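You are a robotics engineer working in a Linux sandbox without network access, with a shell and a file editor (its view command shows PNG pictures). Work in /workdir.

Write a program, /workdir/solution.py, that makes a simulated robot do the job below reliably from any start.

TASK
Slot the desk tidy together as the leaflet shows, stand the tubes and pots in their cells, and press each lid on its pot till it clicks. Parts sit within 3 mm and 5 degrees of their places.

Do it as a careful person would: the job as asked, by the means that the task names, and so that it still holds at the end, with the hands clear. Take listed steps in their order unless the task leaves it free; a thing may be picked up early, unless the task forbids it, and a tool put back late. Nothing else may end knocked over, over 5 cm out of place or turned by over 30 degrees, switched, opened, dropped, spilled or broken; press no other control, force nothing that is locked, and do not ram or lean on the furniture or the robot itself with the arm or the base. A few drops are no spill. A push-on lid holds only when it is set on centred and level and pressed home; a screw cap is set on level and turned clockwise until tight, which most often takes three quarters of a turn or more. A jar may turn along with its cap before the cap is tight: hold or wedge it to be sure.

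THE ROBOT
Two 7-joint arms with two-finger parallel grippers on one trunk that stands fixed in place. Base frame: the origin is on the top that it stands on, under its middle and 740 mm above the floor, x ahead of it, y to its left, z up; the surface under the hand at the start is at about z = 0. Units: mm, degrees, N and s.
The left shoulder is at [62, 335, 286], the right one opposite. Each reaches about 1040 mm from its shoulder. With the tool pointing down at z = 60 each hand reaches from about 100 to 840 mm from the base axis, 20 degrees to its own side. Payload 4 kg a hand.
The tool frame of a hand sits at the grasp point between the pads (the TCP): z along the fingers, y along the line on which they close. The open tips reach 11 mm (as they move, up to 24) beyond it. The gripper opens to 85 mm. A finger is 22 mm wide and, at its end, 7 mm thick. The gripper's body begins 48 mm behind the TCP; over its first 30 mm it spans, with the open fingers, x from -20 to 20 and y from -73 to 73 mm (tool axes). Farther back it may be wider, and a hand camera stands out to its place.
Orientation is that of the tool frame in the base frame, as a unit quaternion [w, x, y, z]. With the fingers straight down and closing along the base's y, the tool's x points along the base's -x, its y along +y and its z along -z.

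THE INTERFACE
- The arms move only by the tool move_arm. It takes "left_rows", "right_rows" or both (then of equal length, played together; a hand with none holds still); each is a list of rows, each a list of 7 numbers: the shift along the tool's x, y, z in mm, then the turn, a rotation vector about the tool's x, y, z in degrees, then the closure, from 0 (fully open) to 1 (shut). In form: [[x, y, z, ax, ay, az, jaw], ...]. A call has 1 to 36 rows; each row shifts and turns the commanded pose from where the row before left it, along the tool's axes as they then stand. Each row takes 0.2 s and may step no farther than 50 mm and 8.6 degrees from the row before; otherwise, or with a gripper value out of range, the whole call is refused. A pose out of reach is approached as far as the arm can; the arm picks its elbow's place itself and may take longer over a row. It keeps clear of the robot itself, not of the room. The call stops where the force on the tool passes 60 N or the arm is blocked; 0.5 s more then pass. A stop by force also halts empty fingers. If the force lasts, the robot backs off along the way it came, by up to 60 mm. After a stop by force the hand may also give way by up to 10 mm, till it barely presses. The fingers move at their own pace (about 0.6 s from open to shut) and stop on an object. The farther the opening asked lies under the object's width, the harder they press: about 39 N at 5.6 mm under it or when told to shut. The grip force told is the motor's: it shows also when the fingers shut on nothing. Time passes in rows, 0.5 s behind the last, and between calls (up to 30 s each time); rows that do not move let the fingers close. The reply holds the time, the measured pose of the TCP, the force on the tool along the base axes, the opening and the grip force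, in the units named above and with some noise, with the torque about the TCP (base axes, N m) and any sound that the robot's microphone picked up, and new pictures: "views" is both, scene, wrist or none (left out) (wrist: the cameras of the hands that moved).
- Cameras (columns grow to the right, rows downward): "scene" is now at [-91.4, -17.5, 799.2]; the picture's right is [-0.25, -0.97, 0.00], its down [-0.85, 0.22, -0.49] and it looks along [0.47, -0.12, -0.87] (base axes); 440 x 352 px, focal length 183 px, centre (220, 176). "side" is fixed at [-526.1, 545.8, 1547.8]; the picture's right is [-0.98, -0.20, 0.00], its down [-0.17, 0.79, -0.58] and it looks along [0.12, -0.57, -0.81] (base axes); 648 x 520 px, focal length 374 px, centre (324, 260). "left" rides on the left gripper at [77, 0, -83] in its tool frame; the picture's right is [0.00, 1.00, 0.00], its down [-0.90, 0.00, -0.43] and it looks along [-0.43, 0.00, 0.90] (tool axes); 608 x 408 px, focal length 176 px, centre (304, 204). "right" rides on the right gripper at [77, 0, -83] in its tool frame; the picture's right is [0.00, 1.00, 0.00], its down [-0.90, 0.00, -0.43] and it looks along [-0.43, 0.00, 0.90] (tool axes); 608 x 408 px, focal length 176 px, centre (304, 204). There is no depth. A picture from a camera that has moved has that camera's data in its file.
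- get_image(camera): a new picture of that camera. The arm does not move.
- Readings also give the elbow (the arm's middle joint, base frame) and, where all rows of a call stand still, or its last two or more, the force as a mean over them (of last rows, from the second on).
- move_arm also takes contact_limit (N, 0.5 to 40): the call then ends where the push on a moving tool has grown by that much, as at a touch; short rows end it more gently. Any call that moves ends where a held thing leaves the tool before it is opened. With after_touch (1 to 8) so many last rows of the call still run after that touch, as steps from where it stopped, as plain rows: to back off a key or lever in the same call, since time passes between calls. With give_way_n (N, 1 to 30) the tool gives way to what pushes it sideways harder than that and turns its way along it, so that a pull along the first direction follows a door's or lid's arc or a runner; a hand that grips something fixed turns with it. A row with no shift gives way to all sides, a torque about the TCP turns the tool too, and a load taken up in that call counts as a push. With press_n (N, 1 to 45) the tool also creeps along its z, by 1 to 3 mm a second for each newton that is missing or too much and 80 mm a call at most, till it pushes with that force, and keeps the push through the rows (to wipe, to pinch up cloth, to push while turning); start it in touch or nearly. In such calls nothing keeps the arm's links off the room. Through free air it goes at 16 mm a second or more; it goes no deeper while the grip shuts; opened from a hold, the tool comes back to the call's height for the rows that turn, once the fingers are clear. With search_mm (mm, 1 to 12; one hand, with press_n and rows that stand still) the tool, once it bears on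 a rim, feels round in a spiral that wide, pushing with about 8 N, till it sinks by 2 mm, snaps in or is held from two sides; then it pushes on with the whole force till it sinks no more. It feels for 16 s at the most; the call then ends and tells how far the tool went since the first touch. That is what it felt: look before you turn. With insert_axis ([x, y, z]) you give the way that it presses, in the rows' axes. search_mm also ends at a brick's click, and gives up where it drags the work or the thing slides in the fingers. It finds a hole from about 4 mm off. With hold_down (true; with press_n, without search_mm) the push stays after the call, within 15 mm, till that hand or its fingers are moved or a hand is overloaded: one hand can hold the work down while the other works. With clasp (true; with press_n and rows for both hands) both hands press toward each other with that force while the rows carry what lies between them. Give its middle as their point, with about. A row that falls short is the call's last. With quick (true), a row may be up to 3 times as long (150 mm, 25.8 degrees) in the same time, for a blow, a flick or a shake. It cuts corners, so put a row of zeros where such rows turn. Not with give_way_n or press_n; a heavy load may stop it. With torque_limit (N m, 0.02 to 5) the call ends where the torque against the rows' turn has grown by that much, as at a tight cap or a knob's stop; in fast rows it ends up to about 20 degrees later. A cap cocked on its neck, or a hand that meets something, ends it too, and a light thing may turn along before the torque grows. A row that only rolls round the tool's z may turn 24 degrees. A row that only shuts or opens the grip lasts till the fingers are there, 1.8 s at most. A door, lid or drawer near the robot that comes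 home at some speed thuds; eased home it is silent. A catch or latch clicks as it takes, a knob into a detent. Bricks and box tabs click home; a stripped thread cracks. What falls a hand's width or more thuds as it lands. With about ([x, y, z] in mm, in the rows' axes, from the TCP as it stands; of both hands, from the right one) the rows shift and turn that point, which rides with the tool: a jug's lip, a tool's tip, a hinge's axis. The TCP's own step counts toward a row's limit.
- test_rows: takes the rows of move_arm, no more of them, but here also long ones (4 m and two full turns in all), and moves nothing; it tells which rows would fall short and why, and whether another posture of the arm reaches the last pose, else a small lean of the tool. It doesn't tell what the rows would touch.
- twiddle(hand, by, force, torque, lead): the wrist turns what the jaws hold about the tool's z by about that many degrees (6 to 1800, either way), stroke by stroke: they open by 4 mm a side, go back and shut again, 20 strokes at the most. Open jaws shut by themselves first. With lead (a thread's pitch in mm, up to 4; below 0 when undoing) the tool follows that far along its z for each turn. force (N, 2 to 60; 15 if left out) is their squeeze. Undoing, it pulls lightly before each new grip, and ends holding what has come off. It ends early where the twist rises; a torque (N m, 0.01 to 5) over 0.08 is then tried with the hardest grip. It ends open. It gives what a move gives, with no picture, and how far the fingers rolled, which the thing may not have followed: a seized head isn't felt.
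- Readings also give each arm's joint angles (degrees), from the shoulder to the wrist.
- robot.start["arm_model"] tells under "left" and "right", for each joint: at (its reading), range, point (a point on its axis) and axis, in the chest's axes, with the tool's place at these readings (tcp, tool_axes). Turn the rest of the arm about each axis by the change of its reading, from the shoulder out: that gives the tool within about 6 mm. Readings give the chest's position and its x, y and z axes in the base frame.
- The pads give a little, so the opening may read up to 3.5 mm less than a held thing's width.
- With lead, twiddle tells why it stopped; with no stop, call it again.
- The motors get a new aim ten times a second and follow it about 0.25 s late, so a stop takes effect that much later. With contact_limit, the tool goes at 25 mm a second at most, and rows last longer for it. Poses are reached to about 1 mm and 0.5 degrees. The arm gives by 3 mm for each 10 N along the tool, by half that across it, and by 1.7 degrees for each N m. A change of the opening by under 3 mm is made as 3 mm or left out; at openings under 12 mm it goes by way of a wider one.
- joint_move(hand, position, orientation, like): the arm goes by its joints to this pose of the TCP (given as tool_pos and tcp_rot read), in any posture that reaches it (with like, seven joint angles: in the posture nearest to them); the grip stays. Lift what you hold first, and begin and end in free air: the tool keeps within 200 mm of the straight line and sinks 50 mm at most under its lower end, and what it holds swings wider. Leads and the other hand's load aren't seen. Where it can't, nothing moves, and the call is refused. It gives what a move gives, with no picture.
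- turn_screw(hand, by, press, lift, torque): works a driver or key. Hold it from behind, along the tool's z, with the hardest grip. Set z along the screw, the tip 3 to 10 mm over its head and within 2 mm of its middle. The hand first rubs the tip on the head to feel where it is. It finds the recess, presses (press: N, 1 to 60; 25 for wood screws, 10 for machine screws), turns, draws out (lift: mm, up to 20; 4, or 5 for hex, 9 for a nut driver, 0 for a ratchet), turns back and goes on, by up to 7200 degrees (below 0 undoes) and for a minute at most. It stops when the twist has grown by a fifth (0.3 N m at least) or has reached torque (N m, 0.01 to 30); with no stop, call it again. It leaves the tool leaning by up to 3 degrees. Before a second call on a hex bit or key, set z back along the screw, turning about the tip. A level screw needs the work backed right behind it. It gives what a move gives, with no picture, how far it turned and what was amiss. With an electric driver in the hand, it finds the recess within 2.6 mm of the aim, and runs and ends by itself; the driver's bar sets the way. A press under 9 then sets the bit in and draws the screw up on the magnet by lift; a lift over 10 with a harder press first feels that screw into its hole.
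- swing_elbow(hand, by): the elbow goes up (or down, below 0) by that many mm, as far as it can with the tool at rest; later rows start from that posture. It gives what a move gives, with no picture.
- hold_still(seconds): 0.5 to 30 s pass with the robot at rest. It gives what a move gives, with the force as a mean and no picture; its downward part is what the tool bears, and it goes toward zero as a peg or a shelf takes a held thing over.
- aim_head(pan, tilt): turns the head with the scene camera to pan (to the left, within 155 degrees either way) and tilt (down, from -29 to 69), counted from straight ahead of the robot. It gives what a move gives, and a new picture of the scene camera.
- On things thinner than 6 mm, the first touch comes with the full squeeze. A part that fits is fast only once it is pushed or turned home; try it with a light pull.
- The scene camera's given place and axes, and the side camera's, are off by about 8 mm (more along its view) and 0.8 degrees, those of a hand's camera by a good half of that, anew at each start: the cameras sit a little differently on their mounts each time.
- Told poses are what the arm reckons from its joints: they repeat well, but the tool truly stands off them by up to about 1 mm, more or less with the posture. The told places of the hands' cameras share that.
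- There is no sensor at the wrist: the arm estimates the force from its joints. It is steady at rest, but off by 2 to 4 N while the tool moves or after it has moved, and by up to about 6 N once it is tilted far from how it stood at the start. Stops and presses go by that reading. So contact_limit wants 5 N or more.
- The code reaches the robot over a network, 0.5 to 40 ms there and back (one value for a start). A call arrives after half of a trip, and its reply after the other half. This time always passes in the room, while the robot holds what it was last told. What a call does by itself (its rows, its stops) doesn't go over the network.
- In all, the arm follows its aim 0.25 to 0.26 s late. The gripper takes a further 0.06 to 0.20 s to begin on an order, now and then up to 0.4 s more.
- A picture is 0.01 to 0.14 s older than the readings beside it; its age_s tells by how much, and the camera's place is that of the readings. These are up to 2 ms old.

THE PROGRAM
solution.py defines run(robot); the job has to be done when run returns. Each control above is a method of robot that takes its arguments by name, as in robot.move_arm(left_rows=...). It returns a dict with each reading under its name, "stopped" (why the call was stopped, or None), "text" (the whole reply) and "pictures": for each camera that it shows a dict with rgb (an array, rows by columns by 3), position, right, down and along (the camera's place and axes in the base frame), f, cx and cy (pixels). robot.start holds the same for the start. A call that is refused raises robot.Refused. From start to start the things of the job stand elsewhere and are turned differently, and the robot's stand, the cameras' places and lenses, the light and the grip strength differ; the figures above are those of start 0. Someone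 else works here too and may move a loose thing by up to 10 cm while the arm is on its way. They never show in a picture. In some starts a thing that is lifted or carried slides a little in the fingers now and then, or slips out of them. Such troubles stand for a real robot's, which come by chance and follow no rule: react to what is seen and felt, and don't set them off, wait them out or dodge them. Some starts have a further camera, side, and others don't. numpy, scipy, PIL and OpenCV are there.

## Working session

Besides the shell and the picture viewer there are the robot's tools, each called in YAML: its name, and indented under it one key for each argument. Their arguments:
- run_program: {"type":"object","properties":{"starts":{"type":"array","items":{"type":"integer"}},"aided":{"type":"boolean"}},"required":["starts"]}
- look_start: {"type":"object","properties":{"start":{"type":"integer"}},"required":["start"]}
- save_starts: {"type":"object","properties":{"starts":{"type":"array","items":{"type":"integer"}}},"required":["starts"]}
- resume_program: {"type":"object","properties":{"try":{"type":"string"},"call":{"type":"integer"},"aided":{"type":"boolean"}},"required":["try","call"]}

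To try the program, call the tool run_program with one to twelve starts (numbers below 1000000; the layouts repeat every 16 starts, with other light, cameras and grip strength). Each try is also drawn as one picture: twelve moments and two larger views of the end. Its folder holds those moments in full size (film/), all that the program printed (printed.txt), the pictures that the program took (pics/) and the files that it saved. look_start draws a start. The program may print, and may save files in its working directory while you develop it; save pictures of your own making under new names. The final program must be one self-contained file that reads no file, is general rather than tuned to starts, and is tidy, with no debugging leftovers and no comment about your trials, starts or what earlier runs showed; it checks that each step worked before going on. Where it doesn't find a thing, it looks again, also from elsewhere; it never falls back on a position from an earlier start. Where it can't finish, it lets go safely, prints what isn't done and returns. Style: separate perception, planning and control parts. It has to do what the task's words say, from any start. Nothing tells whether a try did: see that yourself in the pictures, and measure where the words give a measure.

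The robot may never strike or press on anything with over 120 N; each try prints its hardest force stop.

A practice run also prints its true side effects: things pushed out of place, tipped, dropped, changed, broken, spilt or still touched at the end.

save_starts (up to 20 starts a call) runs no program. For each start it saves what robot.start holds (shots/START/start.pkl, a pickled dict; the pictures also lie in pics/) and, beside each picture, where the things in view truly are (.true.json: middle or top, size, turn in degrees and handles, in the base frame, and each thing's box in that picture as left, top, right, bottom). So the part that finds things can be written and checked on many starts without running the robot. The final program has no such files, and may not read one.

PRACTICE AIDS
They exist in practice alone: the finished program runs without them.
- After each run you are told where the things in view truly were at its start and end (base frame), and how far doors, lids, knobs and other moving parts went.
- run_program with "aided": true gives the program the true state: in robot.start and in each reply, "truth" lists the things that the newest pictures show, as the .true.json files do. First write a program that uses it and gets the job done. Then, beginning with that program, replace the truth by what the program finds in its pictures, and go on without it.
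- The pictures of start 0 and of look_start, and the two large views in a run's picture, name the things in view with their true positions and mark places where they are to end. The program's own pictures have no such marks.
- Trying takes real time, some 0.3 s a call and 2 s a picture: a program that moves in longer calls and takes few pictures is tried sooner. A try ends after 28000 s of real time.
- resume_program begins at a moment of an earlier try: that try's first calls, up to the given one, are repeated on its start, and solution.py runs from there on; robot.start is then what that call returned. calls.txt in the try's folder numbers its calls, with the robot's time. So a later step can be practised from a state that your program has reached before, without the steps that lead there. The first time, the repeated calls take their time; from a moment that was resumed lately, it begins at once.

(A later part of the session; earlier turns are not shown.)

View /workdir/pics/m.png

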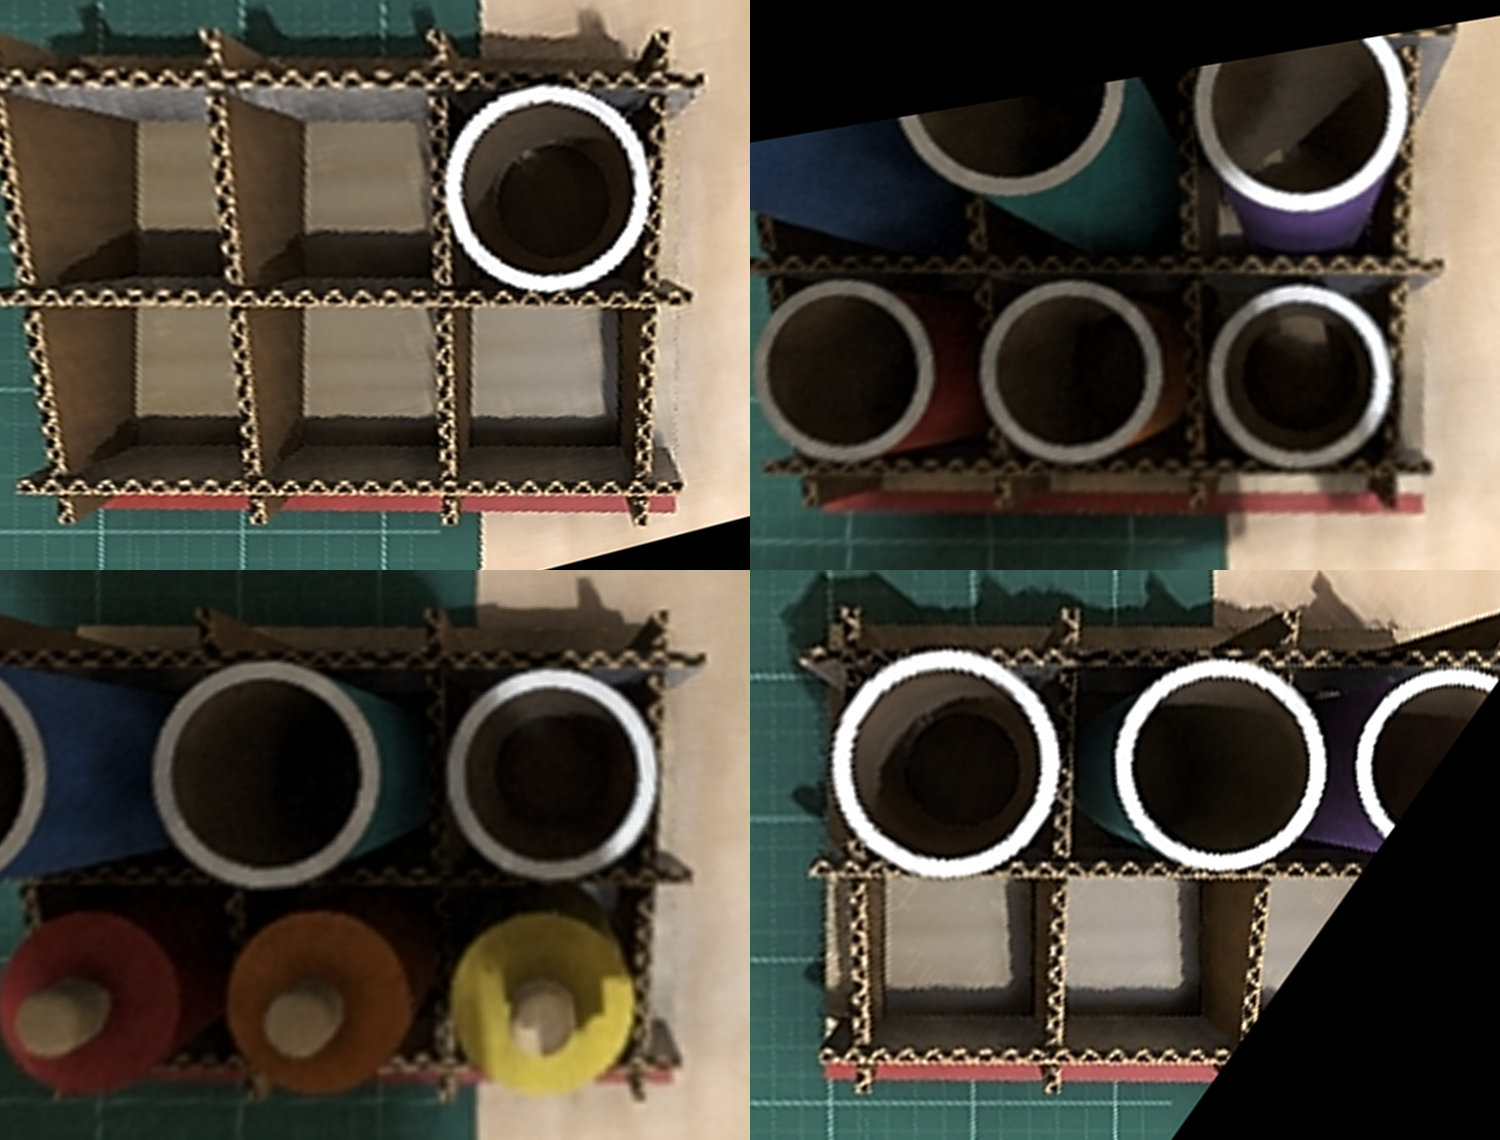

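```bash
cd /workdir/dev; cat > a.py <<'EOF'
from dv import *
import sys,re
from dataclasses import replace
run=(int(sys.argv[1]),int(sys.argv[2]))
V=views(run)
NAME={p:p.name.replace(' tube',' pen tube').replace(' pot',' little pot' if p in POTS else ' pot') for p in PARTS}
P={p.name:p for p in PARTS}
out=[]
order=[]
(hu,hv),(gu,gv),z=BASE_HALF,GROOVE_HALF,BASE_TOP
ends=sum(line_edge([s*hu,-hv+1.5,z],[s*hu,-gv-1.5,z],[s,0,0],REDNESS,9,0.7) for s in(-1,1))
def mk(E): return E[E.label!=GROOVE_EDGE]
sets={'W':mk(SHADED_BASE_EDGES)+ends,'B':mk(BASE_EDGES)+ends,'R':BASE_EDGES[BASE_EDGES.label==RED_EDGE]+ends,'A':mk(base_edges(ANY_CHANGE))+ends}
play={k:level(0,0,0) for k in sets}
for line in open(rundir(run)+'/log.txt'):
    m=re.match(r'\d+ v(\d+)\s+inspect (.*?) s\d',line)
    if not m: continue
    v=V[int(m[1])]; p=P[m[2]]
    if p not in order: order.append(p)
    if isinstance(p,Panel): continue
    T={t['name']:t for t in v.truth}
    if 'grooved base' not in T: continue
    b=T['grooved base']; B=level(*b['centre'][:2],0,b['yaw'])
    t=T.get(NAME[p]) or T.get(NAME[p.pot] if isinstance(p,Lid) else '')
    if not t: continue
    true=(B.local(t['centre'])-p.home.pos)[:2]
    sc=Scene(B,fitted={q:q.home for q in order})
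    for q in order:
        if not isinstance(q,Panel) and NAME[q] in T: sc.fitted[q]=level(*B.local(T[NAME[q]]['centre'])[:2],q.home.pos[2])
    cup=fit_round([v],p,B@p.home,sc.solids(but=[p]),(6,3,2))
    A=fit_tidy([v],sc,B,(),(3,2,2),grid_only=True)
    est=lambda f:(f.local(cup.pose.pos)-p.home.pos)[:2]
    d=dict(run=run,n=int(m[1]),part=p.name,true=true,grid=est(A.pose),side=v.side); txt=''
    for k,E in sets.items():
        f=fit_edges([v],E,A.pose@play[k],(1.5,1.5,0,0,0,1),(3,2,2),sc.solids())
        play[k]=A.pose.inverse()@f.pose
        d[k]=est(f.pose); txt+=f' {k}{d[k]-true} {f.count(SIDE_EDGE)}/{f.count(9)}'
    out.append(d)
    print(m[1],v.side[0],p.name.ljust(15),true,'grid',d['grid']-true,txt)
pickle.dump(out,open(f'/tmp/acc_{run[0]}_{run[1]}.pkl','wb'))
EOF
cat > b.py <<'EOF'
import pickle,glob,numpy as np
np.set_printoptions(precision=2,suppress=True,linewidth=200)
R=[pickle.load(open(f,'rb')) for f in sorted(glob.glob('/tmp/acc_*.pkl'))]
keys=[k for k in R[0][0] if k not in('run','n','part','true','side')]
for r in R: print(r[0]['run'],*[f"{k}{np.mean([d[k]-d['true'] for d in r],0)} {np.max([np.linalg.norm(d[k]-d['true']) for d in r]):.1f}" for k in keys])
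for k in keys:
    e=np.array([d[k]-d['true'] for r in R for d in r]); print(k,e.mean(0),e.std(0),np.percentile(np.linalg.norm(e,axis=1),[50,90,99,100]))
EOF
python3 a.py 25 83; for s in 76 77 78 79 80 81 82 84 85 86 87; do python3 a.py 25 $s >/tmp/o$s; done; python3 b.py
```

```text
83 r purple tube     [3. 0.] grid [-2.54  0.  ]  W[-0.39 -0.1 ] 0/2 B[-0.13 -0.08] 4/2 R[-0.4  -0.12] 0/2 A[-0.47 -0.12] 11/2
89 r teal tube       [3. 0.] grid [-2.38  0.14]  W[-0.24 -0.02] 0/0 B[-0.    0.02] 0/0 R[-0.22  0.08] 0/0 A[-0.29 -0.06] 0/0
95 r blue tube       [ 2. -0.] grid [-2.38  0.04]  W[-0.68 -0.36] 14/1 B[-1.2  -0.39] 10/1 R[-0.57 -0.12] 0/1 A[-0.77 -0.33] 13/1
101 l red pot         [ 2. -0.] grid [-1.81  0.06]  W[ 0.21 -0.02] 18/6 B[ 0.23 -0.  ] 16/6 R[0.66 0.04] 0/6 A[0.29 0.01] 16/6
107 l orange pot      [2. 0.] grid [-1.39 -0.02]  W[0.58 0.02] 0/0 B[0.62 0.02] 0/0 R[1.07 0.02] 0/0 A[0.68 0.02] 0/0
113 l yellow pot      [ 3. -1.] grid [-2.32 -0.18]  W[-0.34 -0.14] 0/6 B[-0.34 -0.13] 0/6 R[-0.33 -0.13] 0/6 A[-0.49 -0.11] 11/6
114 l yellow pot      [1. 0.] grid [-1.89 -0.36]  W[ 0.06 -0.3 ] 0/6 B[ 0.09 -0.3 ] 0/6 R[ 0.06 -0.29] 0/6 A[-0.17 -0.26] 12/6
119 l red pot lid     [ 2. -0.] grid [-1.48 -0.09]  W[ 0.48 -0.09] 19/6 B[ 0.43 -0.09] 19/6 R[ 0.8  -0.05] 0/6 A[ 0.43 -0.1 ] 19/6
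124 l orange pot lid  [2.49 0.04] grid [-1.9   0.13]  W[0.03 0.18] 0/0 B[-0.02  0.18] 0/0 R[0.38 0.17] 0/0 A[-0.02  0.18] 0/0
129 l yellow pot lid  [0. 0.] grid [-0.88  0.01]  W[ 0.93 -0.02] 0/6 B[ 1.   -0.02] 0/6 R[ 0.97 -0.02] 0/6 A[ 0.85 -0.  ] 11/6
130 l purple tube     [3. 0.] grid [-2.    0.31]  W[-0.34  0.1 ] 0/0 B[1.49 0.06] 2/0 R[-0.23  0.72] 0/0 A[-0.99  0.03] 7/0
131 l teal tube       [3. 1.] grid [-2.1  -0.64]  W[-0.42 -1.24] 0/0 B[ 1.38 -1.16] 0/0 R[-0.26 -0.69] 0/0 A[-1.09 -1.2 ] 0/0
132 l blue tube       [2. 1.] grid [-2.27 -0.84]  W[-0.73 -1.63] 20/0 B[-0.81 -1.59] 20/0 R[-0.95 -0.77] 0/1 A[-0.78 -1.58] 20/0
133 l red pot lid     [2. 1.] grid [-1.19 -1.08]  W[ 0.43 -1.06] 19/6 B[ 0.41 -1.05] 18/6 R[ 0.66 -1.01] 0/6 A[ 0.39 -1.06] 19/6
134 l orange pot lid  [2. 1.] grid [-1.32 -0.88]  W[ 0.34 -0.9 ] 0/0 B[ 0.31 -0.9 ] 0/0 R[ 0.59 -0.89] 0/0 A[ 0.3 -0.9] 0/0
135 l yellow pot lid  [0. 0.] grid [-0.88 -0.04]  W[0.84 0.  ] 0/6 B[0.85 0.01] 0/6 R[0.85 0.  ] 0/6 A[0.62 0.01] 4/6
(25, 76) grid[-1.41  1.62] 2.6 W[0.2  0.64] 1.7 B[0.2  0.65] 1.7 R[-0.04  1.34] 1.8 A[0.18 0.66] 1.7
(25, 77) grid[-0.74 -0.02] 1.5 W[-0.17  0.35] 1.6 B[-0.17  0.36] 1.6 R[-0.13  0.59] 1.8 A[-0.18  0.36] 1.6
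(25, 78) grid[-1.43  0.27] 2.1 W[0.27 0.13] 1.3 B[0.27 0.15] 1.3 R[0.18 0.52] 2.1 A[0.26 0.15] 1.3
(25, 79) grid[-1.06  0.5 ] 2.3 W[0.27 0.29] 1.5 B[0.25 0.31] 1.5 R[0.29 0.58] 2.3 A[0.22 0.29] 1.5
(25, 80) grid[-1.48  1.3 ] 2.9 W[-0.37  0.17] 1.6 B[-0.25  0.22] 1.5 R[-0.65  0.56] 2.3 A[-0.11  0.24] 1.6
(25, 81) grid[-1.27  0.99] 3.1 W[0.17 0.53] 1.8 B[0.17 0.57] 1.8 R[0.3  0.86] 2.0 A[0.13 0.55] 1.8
(25, 82) grid[0.09 1.12] 2.0 W[-0.11  0.24] 1.3 B[-0.02  0.28] 1.2 R[-0.06  0.51] 2.0 A[-0.12  0.27] 1.2
(25, 83) grid[-1.8  -0.21] 2.5 W[ 0.05 -0.35] 1.8 B[ 0.27 -0.34] 1.8 R[ 0.19 -0.19] 1.2 A[-0.09 -0.34] 1.8
(25, 84) grid[-1.83  0.19] 2.3 W[ 0.1  -0.17] 1.3 B[ 0.13 -0.17] 1.3 R[-0.41 -0.1 ] 2.2 A[-0.4  -0.23] 0.9
(25, 85) grid[-0.76  1.28] 2.0 W[-0.06  0.28] 1.2 B[-0.02  0.32] 1.2 R[0.12 0.78] 1.6 A[-0.02  0.32] 1.3
(25, 86) grid[-0.52  0.88] 1.7 W[-0.05  0.06] 1.2 B[-0.01  0.08] 1.1 R[-0.06  0.06] 2.1 A[0.08 0.06] 1.1
(25, 87) grid[-0.17  1.3 ] 2.0 W[0.5  0.34] 2.1 B[0.44 0.35] 1.4 R[0.68 0.69] 2.1 A[0.44 0.35] 1.4
grid [-0.96  0.75] [0.74 0.72] [1.47 2.31 2.95 3.14]
W [0.06 0.22] [0.59 0.6 ] [0.73 1.32 1.77 2.12]
B [0.1  0.24] [0.57 0.59] [0.72 1.3  1.79 1.8 ]
R [0.08 0.52] [0.8  0.63] [0.99 1.71 2.25 2.33]
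A [0.06 0.24] [0.54 0.59] [0.7  1.28 1.67 1.77]
```

```bash
cd /workdir/dev; cat > b.py <<'EOF'
from sy import *
sc,arms=setup(12)
for p in SLOPING+SLOTTED+TUBES+POTS[:2]:
    sc.loose.pop(p); sc.fitted[p]=p.home
p=POTS[2]; print(sc.loose[p].pos, [a.shoulder for a in arms],arms[0].hand_length,arms[0].upper_arm,arms[0].forearm)
for at in ([180,-395,0],[150,-430,0],[170,-335,0],[100,-460,0],[160,-380,0],[200,-400,0],[60,-470,0]):
  sc.loose[p]=level(*at)
  for a in arms:
    q=plan_taking(p,sc,[a],a)
    if q:
        tool=spun(sc.loose[p],q.spin_from)@q.grasp
        print(at,a.side,round(q.cost),q.grasp.pos,round(180-tool.tilt),round(tool.heading),a.posture(tool).round(),a.posture(tool.at_height(CARRYING_HEIGHT)).round(),a.posture(kept_off(a,tool.at_height(CARRYING_HEIGHT))))
    else: print(at,a.side,None)
EOF
python3 b.py; grep -h 'grip \[' ../runs/025_start*/log.txt | grep -o 'op4[0-9.]*' | sort | uniq -c;  grep -h 'seated' ../runs/025_start*/log.txt | grep -o 'op4[0-9.]*' | sort | uniq -c; grep -h DROPPED ../runs/02[2-5]*/log.txt | grep -o 'op[0-9.]*' | sort | uniq -c; cat src/28_held.py; cat drops.py
```

```text
[ 180. -395.    0.] [array([  59.9, -330.1,  285.7]), array([ 59.9, 329.9, 285.7])] 309.5000646203487 420.87864046539596 314.45250833790465
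[180, -395, 0] right 39 [ 0.    0.   73.53] 24 -210 [-29.  27.   0. 140.  -1.  38.  -0.] [-29.  -1.   0. 122.  -0.  83.  -1.] [-28.99   8.67   0.   111.29  -0.41  84.04  -0.88]
[180, -395, 0] left 34 [ 0.    0.   73.53] 24 -50 [ 86.  58.   0.  62.  21.  43. 130.] [ 86.  49.   0.  45.  15.  68. 140.] [ 83.57  53.07   0.    35.75  13.73  71.34 144.3 ]
[150, -430, 0] right 40 [ 0.    0.   73.53] 24 -230 [-49.  27.   0. 140.  -1.  37.  -0.] [-49.  -1.   0. 122.  -0.  83.  -1.] [-48.72   8.66   0.   111.3   -0.52  84.04  -1.12]
[150, -430, 0] left 36 [ 0.    0.   72.73] 34 -50 [ 92.  60.   0.  63.  38.  37. 111.] [ 92.  49.   0.  49.  26.  58. 129.] [ 89.5   54.58   0.    37.38  23.61  62.64 134.29]
[170, -335, 0] right 44 [ 0.    0.   72.73] 34 -180 [ -1.  33.   0. 137.   1.  44.   0.] [ -1.   4.   0. 122.   1.  88.   1.] [ -1.4   16.42   0.   106.49   0.78  91.09   1.17]
[170, -335, 0] left 30 [ 0.    0.   73.56] 12 -50 [ 84.  55.   0.  64.   8.  51. 142.] [ 84.  46.   0.  45.   7.  78. 146.] [ 77.83  49.16   0.    40.08   5.65  80.16 151.72]
[100, -460, 0] right 39 [ 0.    0.   73.53] 24 -250 [-71.  27.   0. 140.   1.  37.   1.] [-71.  -1.   0. 122.   1.  83.   1.] [-71.78   8.66   0.   111.3    0.73  84.03   1.55]
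[100, -460, 0] left 37 [ 0.    0.   72.73] 34 -70 [ 92.  60.   0.  63.  26.  28. 138.] [ 92.  49.   0.  49.  16.  51. 152.] [ 90.66  56.24   0.    33.89  13.41  58.33 155.5 ]
[160, -380, 0] right 44 [ 0.    0.   72.73] 34 -200 [-23.  33.   0. 137.   2.  44.   1.] [-23.   4.   0. 122.   1.  88.   2.] [-23.56  16.36   0.   106.57   1.99  91.02   2.99]
[160, -380, 0] left 34 [ 0.    0.   73.53] 24 -50 [ 88.  56.   0.  66.  23.  41. 127.] [ 88.  46.   0.  51.  16.  65. 137.] [ 83.29  52.     0.    37.96  13.73  70.16 144.3 ]
[200, -400, 0] right 38 [ 0.    0.   73.53] 24 -210 [-28.  28.   0. 136.  -1.  40.  -1.] [-28.   2.   0. 119.  -1.  83.  -2.] [-27.82   8.65   0.   111.31  -0.89  84.02  -1.9 ]
[200, -400, 0] left 35 [ 0.    0.   73.53] 24 -50 [ 85.  59.   0.  60.  20.  43. 133.] [ 85.  50.   0.  42.  14.  68. 142.] [ 83.29  51.99   0.    37.97  13.73  70.16 144.3 ]
[60, -470, 0] right 39 [ 0.    0.   73.53] 24 90 [-90.  27.   0. 139.  -0.  38.  -0.] [-90.  -1.   0. 121.  -0.  83.  -0.] [-89.97   8.67   0.   111.29  -0.01  84.04  -0.02]
[60, -470, 0] left 37 [ 0.    0.   72.73] 34 -70 [ 95.  61.   0.  59.  27.  31. 135.] [ 95.  51.   0.  45.  17.  54. 148.] [ 95.03  58.97   0.    28.08  15.48  62.4  151.53]
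     50 op4.0
     14 op4.1
      4 op42.4
      3 op42.5
      2 op42.7
     10 op42.8
     13 op42.9
      9 op43.1
     30 op43.2
      3 op43.3
     52 op4.0
     18 op4.1
      1 op42.3
      2 op42.4
      7 op42.5
      2 op42.7
     10 op42.8
     12 op42.9
      7 op43.1
     28 op43.2
      1 op43.3
      2 op0.0
      2 op22.1
      3 op22.3
      5 op22.4
      3 op22.5
      1 op22.8
      1 op22.9
      1 op40.2
      1 op40.4
      1 op51.5
      2 op51.6
      1 op51.7
      1 op52.0
      2 op52.1
      2 op52.3
      2 op52.4
      6 op52.5
      2 op52.7
      7 op52.8
      1 op52.9
def flute_pattern(view, panel, held, along):
    """The zigzag on a held panel's top edge at these places along it, free of light and shade."""
    across = panel.zigzag + np.array([-1.3, 0.0, 1.3])
    points = np.stack(np.broadcast_arrays(across, along[:, None], panel.top(along)[:, None]), -1)
    pixels = view.project(held.apply(points), view.mount)
    left, middle, right = view.pick(view.shade, pixels, cv2.INTER_CUBIC).T
    pattern = np.array([left - right, 0.5 * (left + middle + right) / 3])
    pattern -= gaussian_filter1d(pattern, 12.0)
    return pattern / np.sqrt(gaussian_filter1d((pattern ** 2).sum(0), 16.0) + 0.03 ** 2)


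def panel_slip(panel, held, before, now):
    """The panel's pose in the tool's frame, from how its top edge has moved since the view `before`.

    A slip is a shift along the panel, a shift up it and a turn about the pads.  Points in the
    panel's plane are complex numbers here."""
    along = np.arange(-panel.half_length - 25.0, panel.half_length + 25.0, 0.25)
    chosen = np.flatnonzero(np.abs(along) < panel.half_length + 1.0)[::3]
    old, edge = flute_pattern(before, panel, held, along)[:, chosen], along[chosen] + 1j * panel.top(along[chosen])
    coarse = np.array(list(itertools.product(np.arange(-12, 12.1, 0.75), np.arange(-2, 2.1), np.arange(-12, 12.1))))
    fine = np.array(list(itertools.product(np.linspace(-1, 1, 9), repeat=3)))

    def likeliest(sunk, *grids):
        lowered = held @ level(0.0, 0.0, -sunk)
        new, pads = flute_pattern(now, panel, lowered, along), lowered.local([0.0, 0.0, 10.0])
        eye, pivot, slip = lowered.local(now.mount.pos) @ [0, 1, 1j], pads @ [0, 1, 1j], np.zeros(3)
        for grid in grids:
            slips = slip + grid
            slipped = (edge - pivot) * np.exp(1j * np.radians(slips[:, 2:])) + pivot + slips[:, :1] + 1j * slips[:, 1:2]
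            ray = slipped - eye
            seen_at = eye.real + ray.real * (panel.top(eye.real) - eye.imag) / (ray.imag - panel.slope * ray.real)
            scores = (sum(np.interp(seen_at, along, b) @ a for a, b in zip(old, new)) / len(chosen)
                      - np.linalg.norm((slips - [0.0, sunk, 0.0]) * [0.012, 0.003, 0.012], axis=1))
            slip = slips[scores.argmax()]
        return scores.max(), lowered @ Pose(pads + [0.0, *slip[:2]], turn([slip[2], 0.0, 0.0])) @ level(*-pads)

    score, pose = max((likeliest(sunk, coarse, fine) for sunk in np.arange(-4.0, 29.0, 4.0)), key=first)
    return pose if score > likeliest(0.0, np.zeros((1, 3)))[0] + 0.03 else held


@dataclass
class Hold:
    """A part in a hand: the fingers' opening, the tool's pose in the part's frame as taken and as it now is,
    and for a panel held by its top the view at the grip."""
    part: Part
    opening: float
    taken: Pose
    grasp: Pose
    reference: View = None

    def update(self, view):
        if self.reference:
            self.grasp = panel_slip(self.part, self.taken.inverse(), self.reference, view).inverse()

    def pose(self, tool):
        return tool @ self.grasp.inverse()

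    def solid(self, tool):
        return Solid(self.pose(tool).apply(self.part.corners()))




# ---- deliberate releases on the way ----
_carry=Job.carry_over
_D={}
_PANELS=False
def _drop_carry(self,target):
    part=self.hold.part
    if part not in _D and part in _D['which']:
        _D[part]=1; a=self.arm; rng=_D['rng']; h=self.carrying_height()
        R=route(a,self.tool_for(target).at_height(h),h)
        n=int(rng.choice([1,2,2,3,3,4,len(R)//2+1,len(R)-1]))
        rows=a._rows(R[:n+2])
        for r in rows[n:]:
            r[6]=1-(part.width+8)/85; r[3]+=rng.normal()*_D['spin']
            k=np.linalg.norm(r[3:6]); r[3:6]=[float(x*min(1,8.5/max(k,1e-6))) for x in r[3:6]]
        a.asked=part.width+8
        a.reply=a.robot.move_arm(**{a.side+'_rows':rows[:36]}); a.aim=a.pose
        log('EVENT drop',part.name,n,a.pose.pos)
        a.hold=None; raise Dropped(a.pose.pos)
    return _carry(self,target)
Job.carry_over=_drop_carry
_run2=run
def run(robot):
    seed=int(abs(robot.start['left_tool_pos'][0])*10+abs(robot.start['right_tool_pos'][1])*70)
    _D.update(rng=np.random.default_rng(seed),which=PARTS[:7] if _PANELS else PARTS[7:],spin=2.0)
    if _PANELS:
        del PARTS[7:]; del STEPS[4:]
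        Job.review=lambda self,p: None
    _run2(robot)
```

```bash
cd /workdir/dev; for d in ../runs/*_start{12,28,44,60,76}; do [ -f $d/log.txt ] && echo $d $(grep -h 'PART yellow pot ' $d/log.txt | head -1); done; grep -h 'PART' ../runs/02[3-5]*/log.txt | grep -v panel | awk '{for(i=1;i<=NF;i++) if($i=="left"||$i=="right") print $(i+1)}' | sort -n | uniq -c | tr '\n' ';'; grep -h -c 'fell short' ../runs/025*/log.txt | tr '\n' ' '; grep -h 'fell short' ../runs/025_start{77,78,79,80,81,82,83,84,85,86,87}/log.txt | cut -c1-330
```

```text
../runs/015_start44 177 v33 PART yellow pot left 17 [ 0. 0. 65.] 24 240.0 350.0
../runs/019_start60
../runs/020_start60
../runs/025_start76 689 v119 PART yellow pot left 43 [ 0. 0. 72.7] 34 230.0 60.0
     11 4;      3 5;     25 6;      3 7;     10 8;      1 9;      5 10;     21 11;      6 12;      3 13;      2 14;      4 15;      4 16;      1 17;      4 18;      2 19;      4 20;     16 21;      3 22;      2 23;      2 24;      2 25;      8 26;      4 27;      1 28;      1 38;      1 43;10 0 0 0 0 0 0 0 0 0 0 2 718 v126    ! fell short ['right hand out of reach, approached as far as the arm can: row 4 (row 4: the arm would meet the other arm; short by 26.0 mm and 0.0 degrees)'] [125.  250.8 175. ] [ 77.  42.  -1.  71. -12.  66. -93.]
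718 v126    ! fell short ['right hand out of reach, approached as far as the arm can: row 1 (row 1: the arm would meet the other arm; short by 30.0 mm and 0.0 degrees)'] [125.  250.5 174.4] [ 76.  42.  -1.  71. -12.  66. -93.]
```

```bash
cd /workdir/dev; cat ed.py; python3 - <<'EOF'
import pickle
st=pickle.load(open('/workdir/shots/12/start.pkl','rb')); print(st['arm_model']['left']['range']); print([k for k in st])
EOF
./lg.sh 025_start87 | grep -B8 -A6 'fell short' | cut -c1-220; grep -n 'scene.base\b' src/*.py | wc -l
```

```text
S='/workdir/dev/src/'
import glob
def sub(f,a,b,n=1):
    f=glob.glob(S+f+'*')[0] if not f.startswith('/') else f
    s=open(f).read(); assert s.count(a)>=1,(f,a); assert n==0 or s.count(a)==1,('many',f,a); open(f,'w').write(s.replace(a,b))
def cut(f,a,b,new=''):
    """replace from the start of a up to (not including) b"""
    f=glob.glob(S+f+'*')[0] if not f.startswith('/') else f
    s=open(f).read(); assert s.count(a)==1,(f,a,s.count(a)); i=s.index(a); j=len(s) if b is None else s.index(b,i+1); open(f,'w').write(s[:i]+new+s[j:])
[[-175.0, 175.0], [-126.0, 126.0], [-175.0, 175.0], [2.0, 145.0], [-175.0, 175.0], [-117.0, 117.0], [-175.0, 175.0]]
['stopped', 'text', 'time', 'left_tool_pos', 'left_tcp_rot', 'left_contact_force', 'left_wrist_torque', 'left_opening', 'left_grasp_force', 'left_joint angles', 'left_elbow', 'right_tool_pos', 'right_tcp_rot', 'right_contact_force', 'right_wrist_torque', 'right_opening', 'right_grasp_force', 'right_joint angles', 'right_elbow', 'chest position', 'chest axes', 'head pan, tilt', 'pictures', 'arm_model']
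693 v123 ! None ['heard: snap'] [307 12.8 108.8] [48 30 -8 108 6 42 -43]
694 v123 press [306.8 12.6 109] F[0.2 -0.1 6.6] op14.7 (([-1 , 0.5, -0]), 0.17725880028205107)
701 v124 track s0.87 n228 fl80 moved [-0.3 0.7] berr[-1.2 1.1] 0.2 
701 v124 inspect orange pot lid s0.96 n50 fl0 [0.8 -0.6] TRUE[0.6 -2 0] tilt0
701 v124 PART yellow pot lid right 18 [0 0 39.2] 12 160.0 220.0
708 v125 confirm yellow pot lid 0.39 [124.5 250.8] 
714 v126 confirm yellow pot lid 0.15 [123.9 250.9] 
715 v126 grip [124.8 250.6 38.8] F[-0.1 -0.9 2.7] op14.7 
718 v126 ! fell short ['right hand out of reach, approached as far as the arm can: row 4 (row 4: the arm would meet the other arm; short by 26.0 mm and 0.0 degrees)'] [125 250.8 175] [77 42 -1 71 -12 66 -93]
718 v126 ! fell short ['right hand out of reach, approached as far as the arm can: row 1 (row 1: the arm would meet the other arm; short by 30.0 mm and 0.0 degrees)'] [125 250.5 174.4] [76 42 -1 71 -12 66 -93]
723 v127 track s0.74 n200 fl73 moved [-0.4 -0.9] berr[-0.7 2.2] -0.0 held 
724 v128 track s0.73 n118 fl50 moved [0.2 -0.1] berr[-0.7 2.4] -0.2 held 
731 v128 touch [302.6 -43.3 110.9] F[0.3 -0.2 3.5] op14.7 TOUCH (([0.3, -0.2, 1.1]), 0.13011912457500724)
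734 v128 ! None ['heard: snap'] [302.5 -42.3 109.4] [39 25 -2 119 -19 36 -78]
735 v128 press [300.8 -41.2 109.8] F[0.5 -1.2 2.8] op14.7 (([-1.7, -2 , -0]), 0.1751398054269881)
742 v129 track s0.84 n229 fl76 moved [0.3 0.9] berr[-0.7 1.4] -0.1 
26
```

```bash
cd /workdir/dev; grep -n 'check_hold\|has_dropped\|Dropped' src/*.py short.py rec.py; cat > a.py <<'EOF'
from ed import *
# play of the grid
sub('10','''    `bumps` are points where the fingers have lately been stopped or have found no hold."""''',
'''    The grid of panels has some play in the base.  Once it is complete, `base` goes by the grid, and `play`
    is the base's own pose in that frame.
    `bumps` are points where the fingers have lately been stopped or have found no hold."""''')
sub('10','''    bumps: list = field(default_factory=list)
''','''    bumps: list = field(default_factory=list)
    play: Pose = field(default_factory=partial(level, 0.0, 0.0, 0.0))
''')
sub('10','''    def seat(self, panel):
        """Where a panel stands in its rack."""''','''    def place(self, part):
        """Where a part belongs on the base itself."""
        return self.play @ part.home

    def seat(self, panel):
        """Where a panel stands in its rack."""''')
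sub('25','''    return edges + line_edge([-hu + 4, -hv, z]''','''    edges += sum(line_edge([s * hu, -hv + 1.5, z], [s * hu, -gv - 1.5, z], [s, 0, 0], REDNESS, RED_EDGE, 0.7)
                 for s in (-1, 1))
    return edges + line_edge([-hu + 4, -hv, z]''')
sub('25','''def tidy_likelihood(''','''def measure_play(views, scene):
    """The base's own pose in the frame of its grid, by as much of its outline as shows from above."""
    edges = base_edges(ANY_CHANGE)
    fit = fit_edges(views, edges[edges.label != GROOVE_EDGE], scene.base @ scene.play, (1.5, 1.5, 0, 0, 0, 1),
                    (3, 2, 2), scene.solids())
    note('play', fit, scene.base.inverse() @ fit.pose)
    return scene.base.inverse() @ fit.pose if fit.share() > 0.6 and apart(fit.pose, scene.base) < 4.0 else scene.play


def tidy_likelihood(''')
sub('50','''            fit = fit_round(views, part, guess, blockers, (6, 3, 2))
''','''            fit = fit_round(views, part, guess, blockers, (6, 3, 2))
            scene.play = measure_play(views, scene)
''')
sub('50','''            self.arm.guide(start, straight(start, self.tool_for(pose.shifted(-5.0 * UP)), 4.0), contact_limit=8.0)
''','''            end = self.tool_for(self.scene.play @ pose.shifted(-5.0 * UP))
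            self.arm.guide(start, straight(start, end, 4.0), contact_limit=8.0)
''')
sub('50','''            if apart(pose, part.home) < CENTRED or''','''            if apart(pose, self.scene.place(part)) < CENTRED or''')
sub('50','''(part.home.pos - pose.pos)''','''(self.scene.place(part).pos - pose.pos)''')
sub('50','''        elif apart(pose, part.home) > CENTRED + 1.0:''','''        elif apart(pose, self.scene.place(part)) > 1.5 * CENTRED:''')
sub('50','to the middle of its cell.','to its place in its cell.')
# drops
cut('50','class Stuck(Exception):','SURE = 0.28','''class Stuck(Exception):
    """The job can't be finished."""


class Baffled(Stuck):
    """A part can't be got hold of as things stand."""


''')
sub('40','''class Arm:
''','''class Dropped(Exception):
    """A held part has left the fingers, at the place that is given."""


class Arm:
''')
cut('40','''    @property
    def has_dropped(self):''','''    def posture(''','''    def check_hold(self, reply):
        """Raises Dropped if the reply says so, or if the fingers have closed on where the held part was."""
        if self.hold:
            closed = reply[f"{self.side}_opening"] < min(self.hold.opening - 1.5, self.asked + 2.0)
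            if closed or "left the tool" in (reply["stopped"] or ""):
                self.hold, self.aim = None, self.pose
                raise Dropped(self.pose.pos)

    def wrist(self, tool):
        """Where the wrist is for a pose, from the shoulder."""
        return tool.pos - self.hand_length * tool.rot[:, 2] - self.shoulder

''')
sub('40','''        wrist = tool.pos - self.hand_length * tool.rot[:, 2] - self.shoulder
        span''','''        wrist = self.wrist(tool)
        span''')
sub('40','''        return bearing(tool.pos - self.hand_length * tool.rot[:, 2] - self.shoulder)''','''        return bearing(self.wrist(tool))''')
sub('40','''**options)
            way =''','''**options)
            self.check_hold(self.reply)
            way =''')
cut('50','''        self.check_hold()
        if stopped:''','''    def views_from(''','''        for arm in self.arms:
            arm.check_hold(self.arm.reply)
        if stopped:
            raise Stuck(f"the {self.arm.side} arm didn't get through ({stopped})")

''')
sub('50','''            self.check_hold()
''','',0)
sub('50','''        self.check_hold()
''','',0)
sub('50',' and not giver.has_dropped','')
cut('50','''            with contextlib.suppress(Stuck, Dropped):''','''        self.use(None)''','''            with contextlib.suppress(Dropped):
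                with contextlib.suppress(Stuck):
                    if self.hold and self.hold.part in self.stands:
                        self.set_down(self.stands[self.hold.part])
                if self.hold:
                    arm.move(arm.aim.at_height(0.0), 5.0, contact_limit=8.0)
                    self.withdraw(self.hold.opening + 9.0)
''')
# reach
cut('35','def kept_off(','def route(','''def kept_off(arm, tool):
    """The pose moved to where the hand can turn freely: within reach, and off the post and the arms' columns."""
    for _ in range(3):
        wrist, longest = arm.wrist(tool), 0.975 * (arm.upper_arm + arm.forearm)
        beyond = np.linalg.norm(wrist[:2]) - math.sqrt(max(0.0, longest ** 2 - wrist[2] ** 2))
        tool = tool.shifted(-max(0.0, beyond) * unit(wrist * [1, 1, 0]))
        for centre, radius in ((np.zeros(2), 150.0), (arm.shoulder[:2], 210.0), (arm.other_shoulder[:2], 175.0)):
            way = tool.pos[:2] - centre
            tool = tool.shifted(np.r_[unit(way) * max(0.0, radius - np.linalg.norm(way)), 0.0])
    return tool


''')
sub('40','''        self.upper_arm =''','''        self.other_shoulder = self.shoulder * [1, -1, 1]
        self.upper_arm =''')
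sub('35','''    return 0.4 * strain + (40.0''','''    crossing = max(0.0, 220.0 - np.linalg.norm((tool.pos - arm.other_shoulder)[:2]))
    return 0.4 * strain + 0.08 * crossing + (40.0''')
sub('/workdir/dev/rec.py','''    elif tag=='drag':''','''    elif tag=='play': log('  play',_fit(a[0]),a[1].pos[:2],round(a[1].yaw,1))
    elif tag=='drag':''')
sub('/workdir/dev/rec.py','''(pose.pos-p.home.pos)[:2],t and''','''(pose.pos-j.scene.place(p).pos)[:2],t and''')
sub('/workdir/dev/rec.py','''    s=_follow(self,poses,**o); _S''','''    try: s=_follow(self,poses,**o)
    except Dropped: log('   ! DROP',_short(self.reply['stopped']),_extra(self.reply),self.opening); raise
    _S''')
EOF
python3 a.py; diff -r /tmp/src_025 src | grep -c '^[<>]'; grep -n 'check_hold' src/*.py; ./build.sh dev/rec.py 2>&1 | tail -3; cat build.sh
```

```text
src/40_arm.py:48:    def has_dropped(self):
src/50_job.py:13:class Dropped(Exception):
src/50_job.py:56:        self.check_hold()
src/50_job.py:60:    def check_hold(self):
src/50_job.py:61:        if self.arm.has_dropped:
src/50_job.py:63:            raise Dropped(self.arm.pose.pos)
src/50_job.py:240:        self.check_hold()
src/50_job.py:351:        self.check_hold()
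src/50_job.py:402:        self.check_hold()
src/50_job.py:409:        if plan and fit.share() > 0.4 and not giver.has_dropped:
src/50_job.py:417:        self.check_hold()
src/50_job.py:528:        self.check_hold()
src/50_job.py:535:        self.check_hold()
src/50_job.py:573:            self.check_hold()
src/50_job.py:654:            except Dropped as drop:
src/50_job.py:701:            with contextlib.suppress(Stuck, Dropped):
104
src/40_arm.py:52:    def check_hold(self, reply):
src/40_arm.py:101:            self.check_hold(self.reply)
src/50_job.py:53:            arm.check_hold(self.arm.reply)
2703 solution.py
#!/bin/bash
cd /workdir; cat dev/src/*.py "$@" > solution.py; python3 -c "import ast;ast.parse(open('solution.py').read())" && wc -l solution.py
```

```bash
cd /workdir/dev; cat > a.py <<'EOF'
from ed import *
cut('50','    def clear_hands(self):',None,'''    def empty_hand(self):
        """Sets down what the hand holds: where it stood or, failing that, right below."""
        with contextlib.suppress(Stuck):
            if self.hold.part in self.stands:
                self.set_down(self.stands[self.hold.part])
        if self.hold:
            self.arm.move(self.arm.aim.at_height(0.0), 5.0, contact_limit=8.0)
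            self.withdraw(self.hold.opening + 9.0)

    def clear_hands(self):
        """Empties both hands and takes them out of the way."""
        for self.arm in self.arms:
            if self.hold:
                with contextlib.suppress(Dropped):
                    self.empty_hand()
        self.use(None)


def run(robot):
    job = Job(robot)
    try:
        job.do()
    except Exception as trouble:  # Whatever it is, the hands have to be cleared.
        note('trouble', trouble)
        missing = ", ".join(part.name for part in PARTS if part not in job.scene.fitted)
        print(f"Not finished: {trouble}.  Not fitted: {missing or 'none'}.")
    with contextlib.suppress(Stuck, robot.Refused):
        job.clear_hands()
''')
sub('50','''        for self.arm in self.arms:
            if self.hold:
''','''        for arm in self.arms:
            if arm.hold:
                self.arm = arm
''')
sub('/workdir/dev/rec.py','''    elif tag=='drag':''','''    elif tag=='trouble':
        import traceback; log('TROUBLE',traceback.format_exc())
    elif tag=='drag':''')
EOF
python3 a.py; ./build.sh dev/rec.py; python3 lint.py | head; cat > b.py <<'EOF'
from sy import *
import time
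sc,arms=setup(12)
for p in SLOPING+SLOTTED+TUBES+POTS[:2]:
    sc.loose.pop(p); sc.fitted[p]=p.home
p=POTS[2]
t=time.time(); q=plan_taking(p,sc,arms,arms[1]); print(q.arm.side,q.cost,time.time()-t)
a=arms[1]
tool=pointing_down([179,-395,235],-130,34); print(a.posture(tool),kept_off(a,tool).pos,a.posture(kept_off(a,tool)))
EOF
python3 b.py
```

```text
2710 solution.py
unused var note T
undefined traceback
unused import time
long 2626
long 2630
long 2644
long 2669
long 2671
long 2681
long 2682
right 44.3909749171318 3.392153739929199
[  68.74   50.92    0.     49.93  -32.7    65.16 -108.38] [ 213.46 -413.83  235.  ] [  66.56   56.88    0.     37.46  -31.77   71.82 -110.15]
```

```bash
cd /workdir/dev; cat >> b.py <<'EOF'
a.aim=pointing_down([179,-395,89],-130,34); a.reply=dict(a.reply); a.reply['left_joint angles']=a.posture(a.aim)
goal=(spun(sc.base@p.home,60)@pointing_down([0,0,72.7],0,34)).at_height(235)
for t in route(a,goal,235): print(t.pos.round(),round(t.heading),None if a.posture(t) is None else a.posture(t).round(), round(np.linalg.norm((t.pos-a.other_shoulder)[:2])))
EOF
python3 b.py
```

```text
right 44.3909749171318 3.4202635288238525
[  68.74   50.92    0.     49.93  -32.7    65.16 -108.38] [ 213.46 -413.83  235.  ] [  66.56   56.88    0.     37.46  -31.77   71.82 -110.15]
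[ 179. -395.  126.] -130 [ 69.  57.   0.  59. -38.  53. -99.] 136
[ 179. -395.  162.] -130 [  69.   54.    0.   57.  -36.   57. -102.] 136
[ 179. -395.  198.] -130 [  69.   52.    0.   54.  -34.   61. -105.] 136
[ 179. -395.  235.] -130 [  69.   51.    0.   50.  -33.   65. -108.] 136
[ 179. -395.  235.] -130 [  69.   51.    0.   50.  -33.   65. -108.] 136
[ 213. -414.  235.] -130 [  67.   57.    0.   37.  -32.   72. -110.] 175
[ 218. -406.  235.] -138 [  65.   61.    0.   28.  -33.   81. -105.] 175
[ 228. -379.  235.] -147 [ 63.  63.   0.  24. -34.  89. -97.] 175
[ 234. -347.  235.] -155 [ 61.  63.   0.  25. -34.  94. -88.] 175
[ 234. -316.  235.] -163 [ 60.  62.   0.  26. -33.  99. -80.] 175
[ 230. -290.  235.] -172 [ 60.  62.   0.  26. -32. 103. -73.] 175
[ 224. -268.  235.] -180 [ 61.  62.   0.  26. -31. 108. -66.] 175
[ 215. -248.  235.] -188 [ 62.  62.   0.  26. -29. 111. -59.] 175
[ 203. -229.  235.] -197 [ 63.  61.   0.  28. -26. 113. -52.] 175
[ 192. -216.  235.] -205 [ 65.  61.   0.  28. -23. 116. -45.] 175
[ 186. -206.  235.] -214 [ 67.  62.   0.  26. -21. 120. -39.] 177
[ 188. -191.  235.] -222 [ 68.  62.   0.  26. -17. 122. -31.] 189
[ 193. -179.  235.] -230 [ 69.  62.   0.  26. -13. 124. -23.] 201
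[ 198. -170.  235.] -239 [ 71.  62.   0.  26.  -8. 125. -15.] 212
[ 205. -163.  235.] -247 [ 72.  62.   0.  26.  -3. 126.  -6.] 221
[ 212. -160.  235.] -255 [ 73.  62.   0.  26.   1. 126.   2.] 228
[ 220. -161.  235.] -264 [ 75.  62.   0.  26.   6. 125.  11.] 233
[ 229. -164.  235.] 88 [ 76.  62.   0.  26.  11. 124.  19.] 237
[ 237. -171.  235.] 80 [ 78.  62.   0.  26.  15. 123.  27.] 238
[ 245. -180.  235.] 71 [ 79.  62.   0.  26.  19. 121.  35.] 238
[ 253. -193.  235.] 63 [ 80.  62.   0.  26.  22. 118.  43.] 237
[ 260. -208.  235.] 55 [ 82.  62.   0.  26.  25. 115.  50.] 234
[ 265. -220.  235.] 46 [ 83.  60.   0.  30.  28. 110.  56.] 233
[ 267. -211.  235.] 38 [ 84.  54.   0.  44.  29. 100.  59.] 239
[ 270. -202.  235.] 29 [85. 48.  0. 55. 31. 92. 63.] 246
[ 272. -193.  235.] 21 [85. 43.  0. 65. 33. 83. 67.] 252
[ 274. -185.  235.] 13 [85. 39.  0. 74. 35. 76. 71.] 259
[ 277. -176.  235.] 4 [85. 35.  0. 82. 37. 68. 75.] 266
[ 279. -167.  235.] -4 [85. 31.  0. 89. 39. 61. 79.] 273
[ 281. -158.  235.] -12 [83. 27.  0. 96. 41. 53. 85.] 280
[ 284. -149.  235.] -21 [ 82.  23.   0. 102.  43.  46.  91.] 288
[ 286. -140.  235.] -29 [ 79.  20.   0. 107.  44.  38.  98.] 295
```

```bash
cd /workdir/dev; cat > b.py <<'EOF'
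from sy import *
rng=np.random.default_rng(1); bad=0;n=0
for lay in range(16):
  sc,arms=setup(lay)
  for p in SLOPING+SLOTTED+TUBES: sc.loose.pop(p); sc.fitted[p]=p.home
  for k in range(150):
    a=arms[rng.integers(2)]; p=POTS[rng.integers(3)]
    lean=rng.choice([0,12,24,34]); g=pointing_down([0,0,72.7],0,lean)
    t0=level(rng.uniform(80,620),rng.uniform(-450,300),0,rng.uniform(0,360))@g; t1=spun(sc.base@p.home,rng.uniform(0,360))@g
    R=robot_outline(arms)
    if pose_cost(a,t0,58,R)>30 or pose_cost(a,t1,50,R)>30: continue
    a.aim=t0; a.reply=dict(a.reply); a.reply[a.side+'_joint angles']=a.posture(t0)
    rt=route(a,t1.at_height(235),235); J=[a.posture(t) for t in rt]; n+=1
    why='reach' if any(j is None for j in J) else 'j6' if max(abs(j[5]) for j in J)>116 else 'j7' if max(abs(np.diff([j[6] for j in J])))>100 or max(abs(j[6]) for j in J)>174 else 'room' if min(clearance(t,44,R) for t in rt[4:])<0 else ''
    if why: bad+=1; print(why,lean,a.side,t0.pos.round(),round(t0.heading),t1.pos.round(),round(t1.heading))
print(bad,n)
EOF
python3 b.py | awk '{print $1,$2}' | sort | uniq -c
cat > a.py <<'EOF'
from ed import *
sub('35','''    across = [kept_off(arm, pose) for pose in straight(kept_off(arm, start), kept_off(arm, end), spin=spin)]
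    poses = [arm.aim]
    for pose in [start, kept_off(arm, start), *across, end, goal]:
''','''    begin, finish = (kept_off(arm, pointing_down(pose.pos, pose.heading) if abs(spin) > 45.0 else pose)
                     for pose in (start, end))
    poses = [arm.aim]
    for pose in [start, begin, *(kept_off(arm, pose) for pose in straight(begin, finish, spin=spin)), end, goal]:
''')
sub('35','''    """Rows that go up to the height at least, across without overrunning the last joint, and down to the goal."""''','''    """Rows that go up to the height at least, across without overrunning the last joint, and down to the goal.

    For a wide turn the fingers point straight down, so that the wrist doesn't swing out."""''')
EOF
python3 a.py; echo; python3 b.py
```

```text
      1 57 1182
      5 j6 24
     20 j6 34
     19 j7 24
     12 j7 34
      1 room 34

j7 24 right [231.  84.  73.] 78 [ 283. -151.   88.] -250
j7 24 right [202.   3.  73.] 39 [ 287. -103.   88.] -28
j7 24 right [ 478. -198.   73.] 0 [283. -47.  88.] -9
j7 34 left [240. -96.  73.] -94 [ 287. -103.   88.] -146
j7 34 right [167. 214.  73.] 62 [223. -94.  88.] -142
j7 24 left [216.  97.  73.] 81 [335. -82.  88.] -53
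j7 24 right [ 403. -344.   73.] -40 [284. -19.  88.] 63
j7 24 right [ 496. -333.   73.] 4 [172. -19.  88.] 35
j7 24 right [ 416. -215.   73.] 46 [266. -81.  88.] -7
j7 24 left [468. 131.  73.] -28 [276. -61.  88.] -186
j7 24 right [155. 121.  73.] 69 [276. -61.  88.] -200
room 34 left [155. -91.  73.] -2 [239.  45.  88.] 4
j7 34 right [ 473. -333.   73.] 44 [298. -39.  88.] -154
j7 24 left [416.  82.  73.] -19 [301.  16.  88.] 53
j7 34 left [562. 250.  73.] -30 [301.  16.  88.] 59
j7 34 left [ 284. -112.   73.] -96 [298. -39.  88.] 63
j7 24 right [ 431. -243.   73.] 45 [202.  81.  88.] -12
j7 34 left [ 284. -146.   73.] -41 [227.  31.  88.] -173
j7 34 left [222. -95.  73.] -37 [252. -19.  88.] 45
j7 34 left [294. -92.  73.] -97 [ 295. -129.   88.] -164
j7 24 right [408. -70.  73.] 16 [307. -42.  88.] 22
j7 24 left [336.  84.  73.] -73 [303.  70.  88.] -13
j7 24 right [340.  26.  73.] 56 [282. -56.  88.] -105
j7 24 right [401. -14.  73.] 50 [278.  -0.  88.] -56
j7 24 right [ 506. -281.   73.] -1 [278.  -0.  88.] -90
j7 24 left [328.  53.  73.] -32 [285. -84.  88.] -4
j7 24 right [308.  20.  73.] 35 [284. -28.  88.] -48
j7 24 left [293. -12.  73.] -34 [ 286. -140.   88.] -13
j7 34 right [420. 143.  73.] 61 [284. -28.  88.] -249
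j7 34 left [ 213. -150.   73.] -91 [255.  14.  88.] -252
j7 34 left [ 236. -156.   73.] -46 [281. -81.  88.] 64
j7 34 left [416.  36.  73.] -10 [281. -81.  88.] -114
j7 34 right [235.  82.  73.] -261 [271. -39.  88.] -38
j7 34 left [ 387. -171.   73.] -61 [271. -39.  88.] 48
j7 24 right [361. -91.  73.] 8 [269.  17.  88.] 83
35 1182
```

```bash
cd /workdir/dev; grep -n '\.way(\|\.roll(' src/*.py; cat > a.py <<'EOF'
from ed import *
cut('40','    def way(self, tool):','    def _rows(','''    def way(self, tool):
        """The bearing of the tool from the shoulder."""
        return bearing(tool.pos - self.shoulder)

    def roll(self, tool):
        """The angle that the last joint has at the tool's place and heading, with the fingers straight down."""
        return wrap(180.0 + self.mirror * (self.way(tool) - tool.heading))

''')
sub('35','''    if low is None or high is None or abs(low[6]) > 158.0 or max(abs(low[5]), abs(high[5])) > 112.0:
        return math.inf
''','''    if low is None or high is None or max(abs(low[5]), abs(high[5])) > 112.0:
        return math.inf
    if abs(low[6]) > 158.0 or abs(low[6] + wrap(arm.roll(tool) - low[6])) > 166.0:
        return math.inf
''')
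EOF
python3 a.py; python3 b.py; cat tplan.py | head -30
```

```text
src/20_view.py:119:        normals = unit(np.cross(np.roll(ring, -1, 0) - ring, ring - eye))
src/20_view.py:121:                    for start, end, normal in zip(ring, np.roll(ring, -1, 0), normals))
src/26_parts.py:8:               for a, b in zip(corners, np.roll(corners, -1, 0)))
src/27_fallen.py:75:                for a, b in zip(border, np.roll(border, -1, 0)))
src/27_fallen.py:113:        halo = np.linspace(border, np.roll(border, -1, 0), 4, endpoint=False).reshape(-1, 3)
src/35_plan.py:136:                rolls.append(np.array([arm.roll(tool) for tool in tools]))
src/35_plan.py:359:    roll = arm.roll(end) - arm.joints[6] - wrap(arm.roll(start) - arm.joints[6])
src/35_plan.py:360:    spin = wrap(arm.way(end) - arm.way(start)) - arm.mirror * roll
src/35_plan.py:379:    return tool if abs(arm.roll(tool)) < 160.0 else viewpoint(arm, target, heading + 15.0, lean, distance, aside)
src/35_plan.py:389:        roll = arm.roll(tool)
src/35_plan.py:404:                yield cost - 0.2 * radius + 0.03 * abs(arm.roll(tool) - arm.joints[6]), tool
src/40_arm.py:85:        return wrap(180.0 + self.mirror * (self.way(tool) - tool.heading))
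room 34 left [155. -91.  73.] -2 [239.  45.  88.] 4
1 1098
from dv import *
import time
class Rb: pass
NAME={p:p.name.replace(' tube',' pen tube').replace(' pot',' little pot' if p in POTS else ' pot') for p in PARTS}
for n in range(16):
    rb=Rb(); rb.start=pickle.load(open(f'shots/{n}/start.pkl','rb'))
    L,R=Arm(rb,'left'),Arm(rb,'right'); T=truth(n); sc=Scene()
    sc.base=level(*T['grooved base']['centre'][:2],0,T['grooved base']['yaw'])
    y=T['low slotted panel']['centre'][1]
    sc.racks={RACKS[0]:level(355,y+212,0,-90),RACKS[1]:level(470,y,0,0)}
    for r in RACKS:
        for p in r.panels: sc.loose[p]=sc.racks[r]@r.seat(p)
    for p in TUBES+POTS+LIDS[1:]: sc.loose[p]=level(*T[NAME[p]]['centre'][:2],0)
    out=[];w=L;t=time.time()
    for p in PARTS:
        if p in sc.loose:
            pl=plans(p,sc.base@p.home,sc,[L,R],w)
            if pl:
                q=pl[0]; w=q.arm; lean=np.degrees(np.arccos(-q.grasp.rot[2,2]))
                out.append(f"{w.side[0]}{q.cost:.0f}"+(f"/{q.grasp.heading:.0f}a{q.grasp.pos[1]:.0f}d{p.top(q.grasp.pos[1])+24-q.grasp.pos[2]:.0f}" if isinstance(p,Panel) else f"/l{lean:.0f}d{p.height+22-q.grasp.pos[2]:.0f}h{q.spin_to:.0f}"))
            else: out.append('NONE')
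            del sc.loose[p]
        sc.fitted[p]=p.home
    print(n,' '.join(out),round(time.time()-t,1))
```

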